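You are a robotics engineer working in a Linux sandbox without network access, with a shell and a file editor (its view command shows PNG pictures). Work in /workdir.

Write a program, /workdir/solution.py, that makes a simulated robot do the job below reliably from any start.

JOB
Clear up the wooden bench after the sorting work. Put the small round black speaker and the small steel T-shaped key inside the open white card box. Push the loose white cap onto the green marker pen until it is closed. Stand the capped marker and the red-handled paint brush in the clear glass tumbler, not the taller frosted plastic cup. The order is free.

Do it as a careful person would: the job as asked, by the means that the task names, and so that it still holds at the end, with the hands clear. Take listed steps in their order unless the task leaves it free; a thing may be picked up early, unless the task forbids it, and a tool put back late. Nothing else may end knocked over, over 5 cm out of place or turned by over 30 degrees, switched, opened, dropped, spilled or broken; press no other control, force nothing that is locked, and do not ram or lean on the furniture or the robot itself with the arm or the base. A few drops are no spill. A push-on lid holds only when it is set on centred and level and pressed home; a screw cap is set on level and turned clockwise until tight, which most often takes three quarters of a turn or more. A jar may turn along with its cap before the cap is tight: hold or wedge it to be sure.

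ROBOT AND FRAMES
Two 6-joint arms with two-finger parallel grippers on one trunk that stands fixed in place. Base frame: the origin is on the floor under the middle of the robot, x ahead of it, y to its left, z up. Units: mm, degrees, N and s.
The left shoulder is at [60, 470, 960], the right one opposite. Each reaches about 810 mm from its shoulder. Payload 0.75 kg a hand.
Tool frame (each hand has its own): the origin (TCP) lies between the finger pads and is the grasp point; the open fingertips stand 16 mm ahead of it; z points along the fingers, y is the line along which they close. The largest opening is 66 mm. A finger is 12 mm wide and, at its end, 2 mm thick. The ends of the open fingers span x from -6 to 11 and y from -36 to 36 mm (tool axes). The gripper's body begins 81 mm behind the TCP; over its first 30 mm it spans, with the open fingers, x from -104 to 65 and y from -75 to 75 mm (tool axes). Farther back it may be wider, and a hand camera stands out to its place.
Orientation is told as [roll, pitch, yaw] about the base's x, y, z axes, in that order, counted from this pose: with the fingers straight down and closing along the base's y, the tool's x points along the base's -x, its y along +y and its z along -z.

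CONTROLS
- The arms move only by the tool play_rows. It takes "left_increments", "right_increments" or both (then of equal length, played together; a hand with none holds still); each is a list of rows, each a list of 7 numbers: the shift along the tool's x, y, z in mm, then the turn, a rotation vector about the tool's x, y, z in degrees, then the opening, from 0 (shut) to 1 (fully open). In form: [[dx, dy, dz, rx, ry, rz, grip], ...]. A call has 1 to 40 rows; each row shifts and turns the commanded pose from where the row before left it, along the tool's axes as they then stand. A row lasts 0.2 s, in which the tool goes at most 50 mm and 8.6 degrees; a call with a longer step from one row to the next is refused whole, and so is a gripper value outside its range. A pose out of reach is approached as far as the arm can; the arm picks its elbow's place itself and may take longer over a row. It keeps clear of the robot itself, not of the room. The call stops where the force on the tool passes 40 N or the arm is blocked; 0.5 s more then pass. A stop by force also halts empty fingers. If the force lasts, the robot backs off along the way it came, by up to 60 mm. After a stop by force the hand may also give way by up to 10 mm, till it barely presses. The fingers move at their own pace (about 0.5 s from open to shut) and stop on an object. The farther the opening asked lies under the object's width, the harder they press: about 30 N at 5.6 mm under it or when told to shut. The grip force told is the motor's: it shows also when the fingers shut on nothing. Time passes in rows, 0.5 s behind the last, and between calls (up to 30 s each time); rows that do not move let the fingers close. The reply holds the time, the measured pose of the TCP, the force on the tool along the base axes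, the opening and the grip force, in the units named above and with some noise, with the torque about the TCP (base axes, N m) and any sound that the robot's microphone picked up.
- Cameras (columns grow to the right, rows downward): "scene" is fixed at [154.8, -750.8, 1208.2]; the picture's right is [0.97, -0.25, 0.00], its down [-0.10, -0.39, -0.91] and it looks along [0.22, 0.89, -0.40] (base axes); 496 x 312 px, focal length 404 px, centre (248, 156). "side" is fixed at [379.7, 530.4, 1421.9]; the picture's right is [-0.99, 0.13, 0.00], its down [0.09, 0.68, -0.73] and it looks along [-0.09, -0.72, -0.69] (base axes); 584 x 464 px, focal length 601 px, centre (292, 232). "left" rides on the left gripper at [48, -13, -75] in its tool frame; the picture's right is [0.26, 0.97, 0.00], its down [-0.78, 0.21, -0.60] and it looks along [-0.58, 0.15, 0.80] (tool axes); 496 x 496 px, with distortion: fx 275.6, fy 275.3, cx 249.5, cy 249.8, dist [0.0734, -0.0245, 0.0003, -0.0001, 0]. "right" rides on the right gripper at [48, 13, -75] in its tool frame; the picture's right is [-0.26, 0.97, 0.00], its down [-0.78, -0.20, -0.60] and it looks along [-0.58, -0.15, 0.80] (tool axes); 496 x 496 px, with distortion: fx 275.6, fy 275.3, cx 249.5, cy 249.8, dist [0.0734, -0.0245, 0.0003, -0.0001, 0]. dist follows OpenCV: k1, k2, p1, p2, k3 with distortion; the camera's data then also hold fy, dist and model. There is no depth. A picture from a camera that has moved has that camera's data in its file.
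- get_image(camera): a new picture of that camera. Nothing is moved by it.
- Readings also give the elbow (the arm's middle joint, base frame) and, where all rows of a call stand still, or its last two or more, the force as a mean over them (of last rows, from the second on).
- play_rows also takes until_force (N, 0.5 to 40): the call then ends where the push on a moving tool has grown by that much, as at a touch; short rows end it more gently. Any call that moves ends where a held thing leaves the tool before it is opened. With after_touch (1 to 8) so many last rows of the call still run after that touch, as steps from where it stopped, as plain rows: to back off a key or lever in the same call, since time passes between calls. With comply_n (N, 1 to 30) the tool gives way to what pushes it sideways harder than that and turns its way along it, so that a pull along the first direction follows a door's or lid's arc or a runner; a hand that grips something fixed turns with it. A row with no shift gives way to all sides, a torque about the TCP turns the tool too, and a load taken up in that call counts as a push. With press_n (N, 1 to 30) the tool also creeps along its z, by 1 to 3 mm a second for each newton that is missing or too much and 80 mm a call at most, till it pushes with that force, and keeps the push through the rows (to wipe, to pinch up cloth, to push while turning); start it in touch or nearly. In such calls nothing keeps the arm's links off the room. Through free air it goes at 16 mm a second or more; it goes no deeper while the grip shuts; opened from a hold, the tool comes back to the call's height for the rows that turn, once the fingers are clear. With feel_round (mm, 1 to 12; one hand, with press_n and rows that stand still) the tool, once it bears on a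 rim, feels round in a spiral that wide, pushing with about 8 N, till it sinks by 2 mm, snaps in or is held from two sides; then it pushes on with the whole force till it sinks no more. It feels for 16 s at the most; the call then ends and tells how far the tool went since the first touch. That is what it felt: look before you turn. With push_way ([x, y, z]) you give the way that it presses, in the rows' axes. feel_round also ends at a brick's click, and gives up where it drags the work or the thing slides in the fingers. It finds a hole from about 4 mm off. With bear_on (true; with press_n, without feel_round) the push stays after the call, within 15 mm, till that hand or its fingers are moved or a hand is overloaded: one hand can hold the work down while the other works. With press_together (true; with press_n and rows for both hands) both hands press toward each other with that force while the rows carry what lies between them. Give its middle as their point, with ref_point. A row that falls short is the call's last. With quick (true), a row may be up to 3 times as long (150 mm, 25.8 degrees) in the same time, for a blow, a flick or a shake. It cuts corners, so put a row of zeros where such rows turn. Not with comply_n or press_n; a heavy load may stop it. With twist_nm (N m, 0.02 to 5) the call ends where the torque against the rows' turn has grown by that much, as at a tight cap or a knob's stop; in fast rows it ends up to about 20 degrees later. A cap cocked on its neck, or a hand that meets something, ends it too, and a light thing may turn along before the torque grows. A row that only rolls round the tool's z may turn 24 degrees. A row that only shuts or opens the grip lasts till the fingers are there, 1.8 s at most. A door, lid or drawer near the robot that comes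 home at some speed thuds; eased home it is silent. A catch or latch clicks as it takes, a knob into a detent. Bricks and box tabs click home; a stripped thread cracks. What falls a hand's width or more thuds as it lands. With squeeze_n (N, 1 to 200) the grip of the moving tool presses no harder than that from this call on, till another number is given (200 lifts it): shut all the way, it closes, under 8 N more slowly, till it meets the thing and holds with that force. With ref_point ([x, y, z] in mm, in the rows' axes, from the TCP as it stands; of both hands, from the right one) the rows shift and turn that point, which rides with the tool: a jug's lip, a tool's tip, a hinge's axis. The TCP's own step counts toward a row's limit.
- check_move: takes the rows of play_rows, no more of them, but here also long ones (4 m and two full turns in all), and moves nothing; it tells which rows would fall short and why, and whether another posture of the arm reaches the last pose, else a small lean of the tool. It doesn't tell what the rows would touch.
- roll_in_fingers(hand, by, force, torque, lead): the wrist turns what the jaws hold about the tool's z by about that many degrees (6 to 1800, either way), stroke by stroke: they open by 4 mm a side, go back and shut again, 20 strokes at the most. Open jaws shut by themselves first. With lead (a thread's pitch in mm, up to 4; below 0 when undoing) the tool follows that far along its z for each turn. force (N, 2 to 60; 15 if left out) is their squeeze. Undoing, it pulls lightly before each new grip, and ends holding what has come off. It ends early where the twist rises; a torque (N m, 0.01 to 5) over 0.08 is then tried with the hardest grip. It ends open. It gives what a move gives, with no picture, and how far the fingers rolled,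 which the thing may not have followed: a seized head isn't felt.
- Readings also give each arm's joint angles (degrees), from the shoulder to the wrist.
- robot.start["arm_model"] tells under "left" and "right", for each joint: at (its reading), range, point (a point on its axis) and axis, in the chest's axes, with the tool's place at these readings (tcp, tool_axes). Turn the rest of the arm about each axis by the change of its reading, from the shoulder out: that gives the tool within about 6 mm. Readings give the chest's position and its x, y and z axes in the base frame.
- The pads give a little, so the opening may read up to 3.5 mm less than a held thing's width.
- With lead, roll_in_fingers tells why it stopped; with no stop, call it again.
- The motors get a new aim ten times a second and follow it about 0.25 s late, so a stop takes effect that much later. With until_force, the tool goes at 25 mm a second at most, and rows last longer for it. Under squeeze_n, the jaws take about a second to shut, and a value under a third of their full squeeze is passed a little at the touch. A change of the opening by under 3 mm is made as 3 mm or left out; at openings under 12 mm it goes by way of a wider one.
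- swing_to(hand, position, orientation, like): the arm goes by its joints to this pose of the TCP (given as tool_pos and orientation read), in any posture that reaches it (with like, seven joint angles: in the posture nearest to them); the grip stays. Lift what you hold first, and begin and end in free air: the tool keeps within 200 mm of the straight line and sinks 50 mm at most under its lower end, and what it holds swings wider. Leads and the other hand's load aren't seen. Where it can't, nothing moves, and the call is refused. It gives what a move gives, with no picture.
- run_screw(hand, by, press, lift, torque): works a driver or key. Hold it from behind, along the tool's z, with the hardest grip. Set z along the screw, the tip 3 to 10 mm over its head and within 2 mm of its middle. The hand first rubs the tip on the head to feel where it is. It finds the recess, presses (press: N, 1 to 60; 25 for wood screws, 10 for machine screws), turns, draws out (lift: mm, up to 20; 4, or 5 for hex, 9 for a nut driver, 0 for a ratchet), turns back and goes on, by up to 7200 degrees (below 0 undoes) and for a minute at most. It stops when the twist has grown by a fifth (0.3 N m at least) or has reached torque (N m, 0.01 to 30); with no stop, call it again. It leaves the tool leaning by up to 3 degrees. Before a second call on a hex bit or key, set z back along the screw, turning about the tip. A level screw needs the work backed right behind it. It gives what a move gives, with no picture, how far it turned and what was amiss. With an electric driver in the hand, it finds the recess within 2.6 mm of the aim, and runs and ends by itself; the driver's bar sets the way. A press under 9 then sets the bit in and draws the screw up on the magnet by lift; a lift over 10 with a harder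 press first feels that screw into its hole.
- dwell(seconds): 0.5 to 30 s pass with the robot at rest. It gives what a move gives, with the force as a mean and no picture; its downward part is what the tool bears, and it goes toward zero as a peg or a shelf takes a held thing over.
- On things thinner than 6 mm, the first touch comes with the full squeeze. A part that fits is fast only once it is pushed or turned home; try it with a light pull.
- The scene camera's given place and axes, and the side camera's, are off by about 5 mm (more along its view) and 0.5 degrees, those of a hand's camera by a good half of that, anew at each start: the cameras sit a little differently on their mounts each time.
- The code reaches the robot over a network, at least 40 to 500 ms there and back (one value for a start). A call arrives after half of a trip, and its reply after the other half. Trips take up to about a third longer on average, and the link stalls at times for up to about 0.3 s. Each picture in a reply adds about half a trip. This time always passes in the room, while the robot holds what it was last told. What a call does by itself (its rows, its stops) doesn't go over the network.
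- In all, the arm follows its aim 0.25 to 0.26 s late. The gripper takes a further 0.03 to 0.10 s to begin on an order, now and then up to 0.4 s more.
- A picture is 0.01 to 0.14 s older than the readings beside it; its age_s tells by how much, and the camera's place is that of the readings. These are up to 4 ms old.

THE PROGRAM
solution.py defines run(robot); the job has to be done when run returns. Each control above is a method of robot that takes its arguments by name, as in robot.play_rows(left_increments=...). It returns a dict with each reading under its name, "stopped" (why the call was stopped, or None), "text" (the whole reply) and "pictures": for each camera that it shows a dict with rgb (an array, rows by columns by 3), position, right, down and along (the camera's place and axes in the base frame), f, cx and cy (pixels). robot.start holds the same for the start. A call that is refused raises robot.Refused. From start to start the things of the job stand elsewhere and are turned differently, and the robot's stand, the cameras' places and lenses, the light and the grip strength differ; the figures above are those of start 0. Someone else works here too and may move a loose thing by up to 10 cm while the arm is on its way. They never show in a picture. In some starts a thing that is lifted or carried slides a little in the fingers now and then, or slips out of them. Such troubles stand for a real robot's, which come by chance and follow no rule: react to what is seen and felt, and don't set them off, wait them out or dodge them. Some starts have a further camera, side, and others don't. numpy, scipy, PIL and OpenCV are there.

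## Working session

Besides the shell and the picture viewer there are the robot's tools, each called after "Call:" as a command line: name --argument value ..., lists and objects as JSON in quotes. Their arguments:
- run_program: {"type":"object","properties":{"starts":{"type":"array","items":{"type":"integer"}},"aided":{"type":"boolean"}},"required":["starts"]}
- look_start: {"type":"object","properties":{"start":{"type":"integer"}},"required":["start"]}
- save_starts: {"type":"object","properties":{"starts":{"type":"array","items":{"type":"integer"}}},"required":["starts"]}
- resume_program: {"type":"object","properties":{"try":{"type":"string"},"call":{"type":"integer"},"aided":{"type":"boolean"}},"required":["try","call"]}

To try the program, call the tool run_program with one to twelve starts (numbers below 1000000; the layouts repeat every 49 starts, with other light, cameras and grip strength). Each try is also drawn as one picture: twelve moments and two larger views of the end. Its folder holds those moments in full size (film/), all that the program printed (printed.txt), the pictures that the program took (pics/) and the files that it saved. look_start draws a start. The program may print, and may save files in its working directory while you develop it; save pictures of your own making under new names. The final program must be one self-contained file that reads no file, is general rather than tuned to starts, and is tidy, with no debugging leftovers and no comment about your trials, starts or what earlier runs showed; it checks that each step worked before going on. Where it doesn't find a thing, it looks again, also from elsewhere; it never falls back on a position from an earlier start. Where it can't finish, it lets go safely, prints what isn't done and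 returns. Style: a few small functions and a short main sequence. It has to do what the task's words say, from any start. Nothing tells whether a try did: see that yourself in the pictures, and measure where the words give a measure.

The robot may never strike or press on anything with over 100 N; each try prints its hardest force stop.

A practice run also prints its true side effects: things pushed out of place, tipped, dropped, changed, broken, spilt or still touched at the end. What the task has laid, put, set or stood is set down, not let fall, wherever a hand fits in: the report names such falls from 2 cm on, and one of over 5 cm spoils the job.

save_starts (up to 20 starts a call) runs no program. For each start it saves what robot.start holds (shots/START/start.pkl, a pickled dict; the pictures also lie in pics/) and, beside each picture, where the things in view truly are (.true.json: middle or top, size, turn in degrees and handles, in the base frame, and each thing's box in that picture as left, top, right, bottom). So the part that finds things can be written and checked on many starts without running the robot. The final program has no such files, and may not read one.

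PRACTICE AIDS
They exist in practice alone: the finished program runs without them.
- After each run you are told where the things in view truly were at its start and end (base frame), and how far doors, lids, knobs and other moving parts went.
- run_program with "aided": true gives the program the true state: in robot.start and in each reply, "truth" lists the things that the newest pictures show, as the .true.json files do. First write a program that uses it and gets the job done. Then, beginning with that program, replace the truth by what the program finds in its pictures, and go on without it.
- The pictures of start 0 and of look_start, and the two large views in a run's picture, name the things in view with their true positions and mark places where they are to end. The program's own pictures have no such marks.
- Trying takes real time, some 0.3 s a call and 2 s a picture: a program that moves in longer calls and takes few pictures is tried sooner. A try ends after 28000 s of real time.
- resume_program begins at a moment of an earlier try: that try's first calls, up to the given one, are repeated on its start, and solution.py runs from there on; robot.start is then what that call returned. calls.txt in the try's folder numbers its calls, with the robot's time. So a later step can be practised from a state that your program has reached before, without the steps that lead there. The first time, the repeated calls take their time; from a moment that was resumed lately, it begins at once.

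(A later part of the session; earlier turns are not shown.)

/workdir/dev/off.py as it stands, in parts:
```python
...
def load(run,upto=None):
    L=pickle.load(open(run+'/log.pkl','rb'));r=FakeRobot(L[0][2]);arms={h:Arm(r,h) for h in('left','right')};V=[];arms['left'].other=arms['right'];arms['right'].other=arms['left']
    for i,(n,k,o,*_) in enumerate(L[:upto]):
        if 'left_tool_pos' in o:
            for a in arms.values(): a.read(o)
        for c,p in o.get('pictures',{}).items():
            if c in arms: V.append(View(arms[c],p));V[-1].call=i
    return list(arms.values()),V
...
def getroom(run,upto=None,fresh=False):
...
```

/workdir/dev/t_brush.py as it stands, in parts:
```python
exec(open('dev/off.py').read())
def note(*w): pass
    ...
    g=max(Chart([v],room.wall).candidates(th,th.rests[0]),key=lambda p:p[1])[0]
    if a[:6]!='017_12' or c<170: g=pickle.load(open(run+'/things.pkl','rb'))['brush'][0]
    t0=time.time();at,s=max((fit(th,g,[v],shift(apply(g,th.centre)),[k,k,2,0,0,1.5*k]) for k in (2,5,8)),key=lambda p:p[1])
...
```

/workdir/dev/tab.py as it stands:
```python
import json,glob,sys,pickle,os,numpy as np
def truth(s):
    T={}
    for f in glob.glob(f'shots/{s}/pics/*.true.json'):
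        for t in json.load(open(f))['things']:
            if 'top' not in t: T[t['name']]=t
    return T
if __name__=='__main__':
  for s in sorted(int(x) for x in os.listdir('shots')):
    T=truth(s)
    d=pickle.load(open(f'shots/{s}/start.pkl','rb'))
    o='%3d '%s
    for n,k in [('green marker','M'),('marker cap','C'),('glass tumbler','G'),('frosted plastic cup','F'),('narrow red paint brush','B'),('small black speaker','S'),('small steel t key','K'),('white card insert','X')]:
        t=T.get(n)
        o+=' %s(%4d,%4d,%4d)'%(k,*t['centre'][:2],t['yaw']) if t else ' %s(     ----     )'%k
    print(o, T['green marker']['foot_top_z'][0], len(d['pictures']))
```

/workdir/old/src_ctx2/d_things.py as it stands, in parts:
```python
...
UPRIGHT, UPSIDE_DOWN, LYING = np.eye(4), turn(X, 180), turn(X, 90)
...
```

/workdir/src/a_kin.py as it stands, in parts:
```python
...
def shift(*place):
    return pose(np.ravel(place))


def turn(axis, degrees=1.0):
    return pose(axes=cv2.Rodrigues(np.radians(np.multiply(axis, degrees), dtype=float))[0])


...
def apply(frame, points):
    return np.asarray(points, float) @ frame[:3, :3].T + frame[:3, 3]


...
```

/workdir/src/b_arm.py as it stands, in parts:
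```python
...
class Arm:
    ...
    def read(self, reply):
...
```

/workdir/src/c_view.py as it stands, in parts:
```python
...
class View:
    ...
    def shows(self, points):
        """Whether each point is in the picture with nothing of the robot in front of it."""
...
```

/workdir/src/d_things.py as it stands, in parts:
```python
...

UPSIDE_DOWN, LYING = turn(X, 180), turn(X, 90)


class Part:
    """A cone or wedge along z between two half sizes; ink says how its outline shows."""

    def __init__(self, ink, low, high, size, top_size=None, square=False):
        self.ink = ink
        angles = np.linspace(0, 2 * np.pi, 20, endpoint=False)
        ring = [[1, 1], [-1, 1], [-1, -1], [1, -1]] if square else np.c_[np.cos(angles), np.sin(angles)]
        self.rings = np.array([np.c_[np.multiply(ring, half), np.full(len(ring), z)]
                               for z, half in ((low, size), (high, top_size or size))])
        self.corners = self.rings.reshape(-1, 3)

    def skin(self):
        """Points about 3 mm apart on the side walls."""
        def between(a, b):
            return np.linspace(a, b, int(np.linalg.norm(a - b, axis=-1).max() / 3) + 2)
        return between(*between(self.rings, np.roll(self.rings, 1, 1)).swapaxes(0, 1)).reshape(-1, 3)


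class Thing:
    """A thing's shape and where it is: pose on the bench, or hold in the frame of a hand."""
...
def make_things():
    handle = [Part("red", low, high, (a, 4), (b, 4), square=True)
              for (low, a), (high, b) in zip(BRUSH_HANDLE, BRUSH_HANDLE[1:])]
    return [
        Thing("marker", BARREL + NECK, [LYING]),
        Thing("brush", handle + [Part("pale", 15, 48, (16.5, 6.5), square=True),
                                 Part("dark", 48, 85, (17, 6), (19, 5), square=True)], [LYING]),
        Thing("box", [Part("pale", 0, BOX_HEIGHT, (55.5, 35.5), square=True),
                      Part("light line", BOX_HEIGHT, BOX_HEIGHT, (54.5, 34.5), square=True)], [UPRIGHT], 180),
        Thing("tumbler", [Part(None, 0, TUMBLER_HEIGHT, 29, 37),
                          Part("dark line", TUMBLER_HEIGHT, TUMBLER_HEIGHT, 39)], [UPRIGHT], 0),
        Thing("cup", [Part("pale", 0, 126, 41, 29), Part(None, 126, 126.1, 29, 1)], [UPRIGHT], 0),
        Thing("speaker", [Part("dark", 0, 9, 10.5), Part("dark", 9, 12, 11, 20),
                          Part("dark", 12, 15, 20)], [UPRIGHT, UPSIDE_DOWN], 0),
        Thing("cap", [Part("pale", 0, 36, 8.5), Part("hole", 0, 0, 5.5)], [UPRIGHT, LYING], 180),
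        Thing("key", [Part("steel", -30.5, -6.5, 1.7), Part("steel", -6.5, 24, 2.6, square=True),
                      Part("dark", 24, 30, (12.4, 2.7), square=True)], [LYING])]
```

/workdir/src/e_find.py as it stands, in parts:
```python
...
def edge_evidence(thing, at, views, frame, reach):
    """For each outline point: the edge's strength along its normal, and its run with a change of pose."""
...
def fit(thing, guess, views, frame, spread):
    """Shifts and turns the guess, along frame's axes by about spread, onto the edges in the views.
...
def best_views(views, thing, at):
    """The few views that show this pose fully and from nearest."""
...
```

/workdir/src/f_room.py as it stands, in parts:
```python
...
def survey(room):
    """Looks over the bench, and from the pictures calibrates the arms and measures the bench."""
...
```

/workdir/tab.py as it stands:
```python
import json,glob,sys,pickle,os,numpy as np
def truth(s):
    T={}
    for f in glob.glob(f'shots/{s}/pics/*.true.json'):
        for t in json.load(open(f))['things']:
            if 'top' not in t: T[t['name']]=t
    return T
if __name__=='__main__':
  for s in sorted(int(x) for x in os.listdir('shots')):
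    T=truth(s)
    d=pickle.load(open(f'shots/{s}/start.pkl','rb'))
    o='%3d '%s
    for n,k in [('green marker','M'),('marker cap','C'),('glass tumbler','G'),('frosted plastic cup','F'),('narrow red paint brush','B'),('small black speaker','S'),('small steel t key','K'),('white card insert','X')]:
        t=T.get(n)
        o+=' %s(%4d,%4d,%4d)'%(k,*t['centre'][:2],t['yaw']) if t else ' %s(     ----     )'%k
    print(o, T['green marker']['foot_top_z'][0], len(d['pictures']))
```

View /workdir/v/p.png

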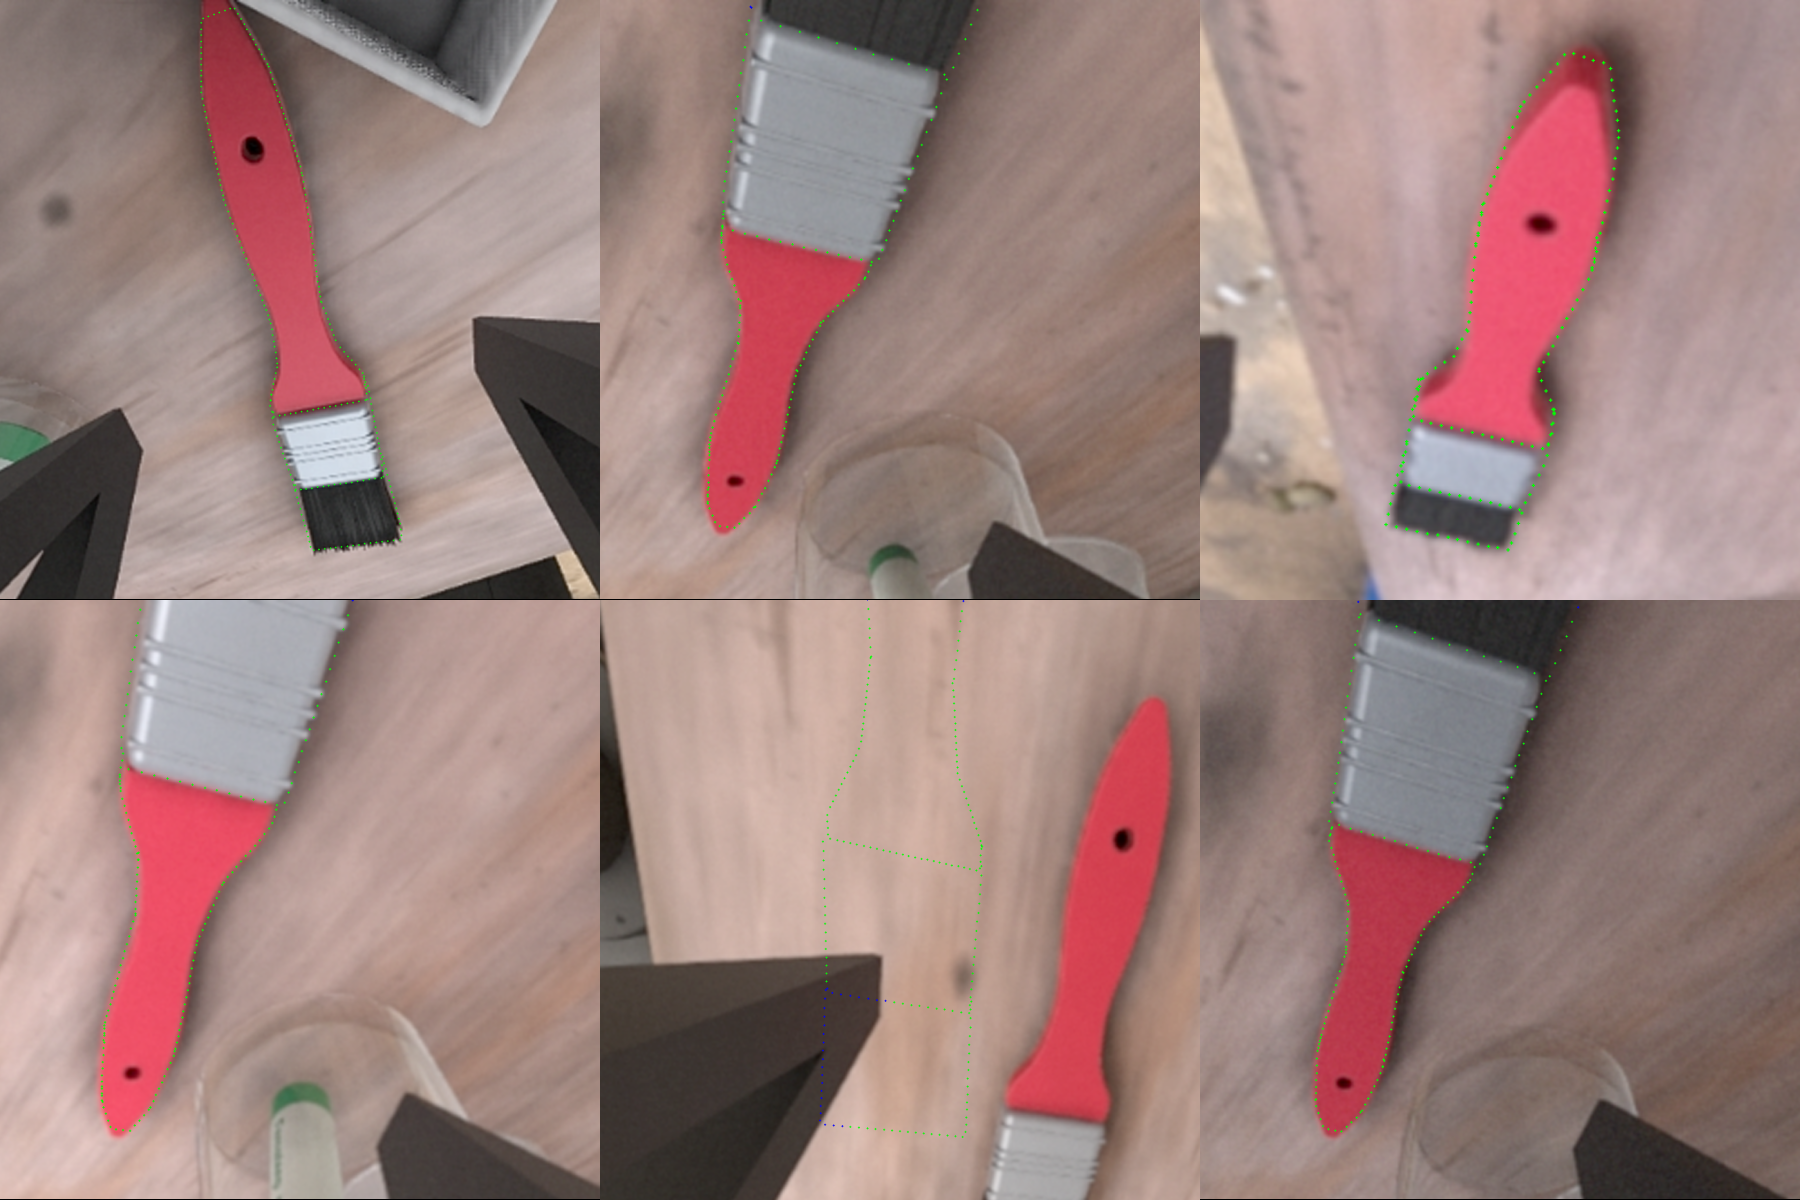

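```bash
cd /workdir; export OMP_NUM_THREADS=1; python - <<'E'
s=open('src/d_things.py').read()
s=s.replace('''    """A cone or wedge along z between two half sizes; ink says how its outline shows."""

    def __init__(self, ink, low, high, size, top_size=None, square=False):
        self.ink = ink
        angles = np.linspace(0, 2 * np.pi, 20, endpoint=False)
        ring = [[1, 1], [-1, 1], [-1, -1], [1, -1]] if square else np.c_[np.cos(angles), np.sin(angles)]
''','''    """A cone or wedge along z between two half sizes; ink says how its outline shows."""

    def __init__(self, ink, low, high, size, top_size=None, ring=ROUND):
        self.ink = ink
''').replace('''UPSIDE_DOWN, LYING = turn(X, 180), turn(X, 90)
''','''UPSIDE_DOWN, LYING = turn(X, 180), turn(X, 90)
ROUND = np.array([turn(Z, angle)[:2, 0] for angle in range(0, 360, 18)])
SQUARE = np.array([[1, 1], [-1, 1], [-1, -1], [1, -1]])
BEVELLED = np.array([[1, 0.5], [0.8, 1], [-0.8, 1], [-1, 0.5], [-1, -0.5], [-0.8, -1], [0.8, -1], [1, -0.5]])
''').replace('square=True','ring=SQUARE')
open('src/d_things.py','w').write(s)
E
cat > dev/dims.py <<'E'
exec(open('dev/off.py').read())
def note(*w): pass
def brush(p):
    st=[(p[0],p[1]),(-74,p[2]),(-60,p[3]),(-44,p[4]),(-18,p[5]),(-3,p[6]),(9,p[7]),(p[8],p[7])]
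    h=[Part("red",lo,hi,(a,p[9]),(b,p[9]),SQUARE) for (lo,a),(hi,b) in zip(st,st[1:])]
    return Thing('brush',h+[Part('pale',p[8],p[10],(p[11],p[12]),ring=BEVELLED),Part('dark',p[10],p[13],(p[14],p[15]),(p[16],p[17]),BEVELLED)],[LYING])
def box(p):
    return Thing("box",[Part("pale",0,p[0],(p[1],p[2]),(p[3],p[4]),SQUARE),Part("light line",p[5],p[5],(p[6],p[7]),ring=SQUARE)],[UPRIGHT],180)
name=sys.argv[1];make=globals()[name]
p=np.array(dict(brush=[-85,3,7.5,9.7,9.8,7.5,9.5,16,15,4,48,16,6.5,85,16,6,18,5],box=[58,55.5,35.5,55.5,35.5,58,54.5,34.5])[name],float)
D=[]
for a,hov in dict(brush={'017_1':[165],'017_2':[166],'017_7':[165],'017_11':[332],'017_12':[166]},box={'017_1':[76],'017_2':[77],'017_3':[88],'017_7':[79],'017_11':[75],'017_12':[79]})[name].items():
    run='runs/'+a.replace('_','_start');room=getroom(run,hov[-1]+1);g=pickle.load(open(run+'/things.pkl','rb'))[name][0]
    th=room[name];V=best_views([v for v in room.survey if v.call<67],th,g)
    D+= [[g,[v for v in V if v.arm is arm]] for arm in room.arms if any(v.arm is arm for v in V)]+[[g,[room.survey[-1]]]]
def score(th):
    s=0
    for g,V in D:
        rows=np.vstack(edge_evidence(th,g,V,UPRIGHT,3)[0]);s+=rows[:,5:8].mean()
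    return s/len(D)
for it in range(5):
    th=make(p);sup=[]
    for d in D:
        g=d[0].copy();g[2,3]=7 if name=='brush' else 0
        d[0],s=fit(th,g,d[1],shift(apply(g,th.centre)),[2,2,1.0*(len(d[1])==1),0,0,2]);sup.append(s)
    best=score(th);print(it,round(best,3),np.round(sup,2),p,flush=True)
    for k in range(len(p)):
        for st in (1,-1,.4,-.4):
            q=p.copy();q[k]+=st;s=score(make(q))
            if s>best+1e-4: best,p=s,q;break
print(p,[round(d[0][2,3],1) for d in D])
E
python dev/dims.py brush > /tmp/b1 & python dev/dims.py box > /tmp/b2; wait; cat /tmp/b1 /tmp/b2
```

```text
0 0.685 [0.83 0.83 0.76 0.85 0.93 0.83 0.93 0.86 0.88 0.93 0.94 0.91 0.91 0.92] [-85.    3.    7.5   9.7   9.8   7.5   9.5  16.   15.    4.   48.   16.    6.5  85.   16.    6.   18.    5. ]
1 0.705 [0.84 0.83 0.84 0.88 0.93 0.9  0.91 0.83 0.89 0.87 0.94 0.94 0.92 0.88] [-84.    2.    6.5   8.7   9.8   6.5   8.5  15.   14.6   4.   47.6  16.    5.5  84.   16.    6.   18.    5. ]
2 0.706 [0.85 0.83 0.84 0.84 0.88 0.8  0.91 0.86 0.88 0.93 0.94 0.94 0.93 0.84] [-84.    2.    6.5   8.7   9.8   6.5   8.5  14.6  14.6   4.   47.6  16.    5.9  84.   16.    6.   18.    5. ]
3 0.707 [0.88 0.84 0.83 0.85 0.84 0.96 0.93 0.83 0.94 0.87 0.94 0.95 0.92 0.86] [-84.    1.6   6.5   8.7   9.8   6.5   8.5  14.6  14.6   4.   47.6  15.6   6.3  84.   16.    6.   19.    5. ]
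4 0.708 [0.89 0.84 0.85 0.83 0.88 0.98 0.88 0.91 0.95 0.93 0.9  0.97 0.94 0.88] [-84.    1.6   6.5   9.1   9.4   6.5   8.5  14.6  14.6   4.   47.6  15.6   6.3  84.   15.6   5.6  19.    5. ]
[-84.    1.6   6.5   9.1   9.4   6.9   8.5  14.6  14.6   4.   47.2  15.6   6.3  84.   15.6   5.2  19.    5. ] [np.float64(7.0), np.float64(8.0), np.float64(7.0), np.float64(7.0), np.float64(7.3), np.float64(7.0), np.float64(7.0), np.float64(6.5), np.float64(7.0), np.float64(6.7), np.float64(6.7), np.float64(7.0), np.float64(7.0), np.float64(5.9)]
0 0.493 [0.55 0.65 0.8  0.58 0.61 0.97 0.57 0.59 0.64 0.57 0.58 0.76 0.54 0.54 0.97 0.71 0.62 0.91] [58.  55.5 35.5 55.5 35.5 58.  54.5 34.5]
1 0.515 [0.64 0.6  0.9  0.73 0.78 1.   0.72 0.74 0.67 0.58 0.6  0.92 0.54 0.6  0.97 0.94 0.68 0.91] [58.4 55.5 35.9 55.5 35.5 58.  54.9 34.5]
2 0.541 [0.66 0.9  0.88 0.78 0.82 0.97 0.71 0.9  0.96 0.74 0.78 0.91 0.64 0.48 0.95 0.93 0.89 0.88] [58.8 55.9 35.9 55.5 35.5 58.  54.9 34.9]
3 0.562 [0.68 0.83 0.85 0.85 0.88 0.94 0.79 0.82 0.96 0.77 0.9  0.91 0.6  0.56 0.89 0.96 0.88 0.88] [58.8 56.3 36.3 55.5 35.5 58.  55.3 35.3]
4 0.567 [0.68 0.94 0.73 0.89 0.89 0.94 0.76 0.92 0.96 0.85 0.91 0.89 0.71 0.64 0.95 0.96 0.92 0.9 ] [59.2 56.3 36.3 55.5 35.5 57.6 55.3 35.3]
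[59.2 56.3 36.3 55.5 35.9 57.6 55.3 35.3] [np.float64(0.0), np.float64(0.0), np.float64(1.3), np.float64(0.0), np.float64(0.0), np.float64(2.2), np.float64(0.0), np.float64(0.0), np.float64(2.6), np.float64(0.0), np.float64(0.0), np.float64(1.8), np.float64(0.0), np.float64(0.0), np.float64(1.8), np.float64(0.8), np.float64(0.0), np.float64(1.5)]
```

```bash
cd /workdir; export OMP_NUM_THREADS=1; python - <<'E'
from tab import truth
T=truth(0)
for k in ('white card insert','narrow red paint brush','glass tumbler','small black speaker','small steel t key','green marker','marker cap','frosted plastic cup'): print(k,T.get(k))
E
sed -i 's/box=\[58,55.5,35.5,55.5,35.5,58,54.5,34.5\]/box=[60,56.5,36.5,56.5,36.5,60,55.5,35.5]/; s/1.0\*(len(d\[1\])==1)/0/' dev/dims.py; python dev/dims.py box
```

```text
white card insert {'name': 'white card insert', 'centre': [531.0, -96.0, 763.0], 'size': [114.0, 74.0, 58.0], 'yaw': -9.0, 'tilt': 0, 'foot_top_z': [734.0, 792.0], 'box': [104, 223, 142, 292]}
narrow red paint brush {'name': 'narrow red paint brush', 'centre': [417.0, 62.0, 741.0], 'size': [169.0, 34.0, 14.0], 'yaw': -85.0, 'tilt': 0, 'foot_top_z': [734.0, 749.0], 'box': [160, 188, 266, 222]}
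glass tumbler {'name': 'glass tumbler', 'centre': [500.0, 80.0, 780.0], 'size': [80.0, 78.0, 92.0], 'yaw': -90.0, 'tilt': 0, 'foot_top_z': [734.0, 826.0], 'box': [181, 235, 234, 303]}
small black speaker {'name': 'small black speaker', 'centre': [431.0, -87.0, 742.0], 'size': [40.0, 40.0, 15.0], 'yaw': -75.0, 'tilt': 0, 'foot_top_z': [734.0, 749.0]}
small steel t key {'name': 'small steel t key', 'centre': [389.0, -242.0, 738.0], 'size': [61.0, 26.0, 7.0], 'yaw': -24.0, 'tilt': 0, 'foot_top_z': [734.0, 741.0], 'box': [-3, 111, 14, 154]}
green marker {'name': 'green marker', 'centre': [345.0, -75.0, 743.0], 'size': [17.0, 17.0, 108.0], 'yaw': 0.0, 'tilt': 90, 'foot_top_z': [733.0, 753.0], 'box': [85, 118, 169, 151]}
marker cap {'name': 'marker cap', 'centre': [345.0, 52.0, 752.0], 'size': [19.0, 17.0, 36.0], 'yaw': -90.0, 'tilt': 0, 'foot_top_z': [734.0, 770.0], 'box': [209, 158, 225, 176]}
frosted plastic cup {'name': 'frosted plastic cup', 'centre': [588.0, 60.0, 797.0], 'size': [82.0, 82.0, 126.0], 'yaw': -90.0, 'tilt': 0, 'foot_top_z': [734.0, 860.0], 'box': [160, 271, 211, 349]}
0 0.507 [0.76 0.74 0.42 0.66 0.71 0.9  0.51 0.65 0.93 0.68 0.69 0.77 0.79 0.92 0.61 0.8  0.67 0.37] [60.  56.5 36.5 56.5 36.5 60.  55.5 35.5]
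1 0.56 [0.95 0.99 0.7  0.86 0.88 0.81 0.83 0.96 0.91 0.81 0.96 0.87 0.81 0.97 0.97 0.96 0.92 0.89] [59.  55.5 36.1 56.5 36.9 59.  55.5 35.5]
2 0.574 [0.97 0.99 0.88 0.91 0.94 0.86 0.82 0.94 0.94 0.86 0.96 0.69 0.82 0.98 0.97 0.96 0.95 0.88] [58.6 55.5 36.1 56.5 36.9 58.6 55.9 35.5]
3 0.58 [0.97 0.95 0.76 0.93 0.96 0.71 0.86 0.97 0.94 0.88 0.96 0.92 0.8  0.98 0.97 0.93 0.96 0.86] [58.6 55.9 36.5 56.5 36.9 58.2 55.9 35.5]
4 0.58 [0.93 1.   0.9  0.92 0.94 0.76 0.87 0.96 0.96 0.87 0.96 0.92 0.79 0.97 0.97 0.97 0.91 0.89] [58.6 56.3 36.5 56.5 36.5 58.2 55.9 35.5]
[58.6 55.9 36.5 56.5 36.5 58.2 55.9 35.5] [np.float64(0.0), np.float64(0.0), np.float64(0.0), np.float64(0.0), np.float64(0.0), np.float64(0.0), np.float64(0.0), np.float64(0.0), np.float64(0.0), np.float64(0.0), np.float64(0.0), np.float64(0.0), np.float64(0.0), np.float64(0.0), np.float64(0.0), np.float64(0.0), np.float64(0.0), np.float64(0.0)]
```

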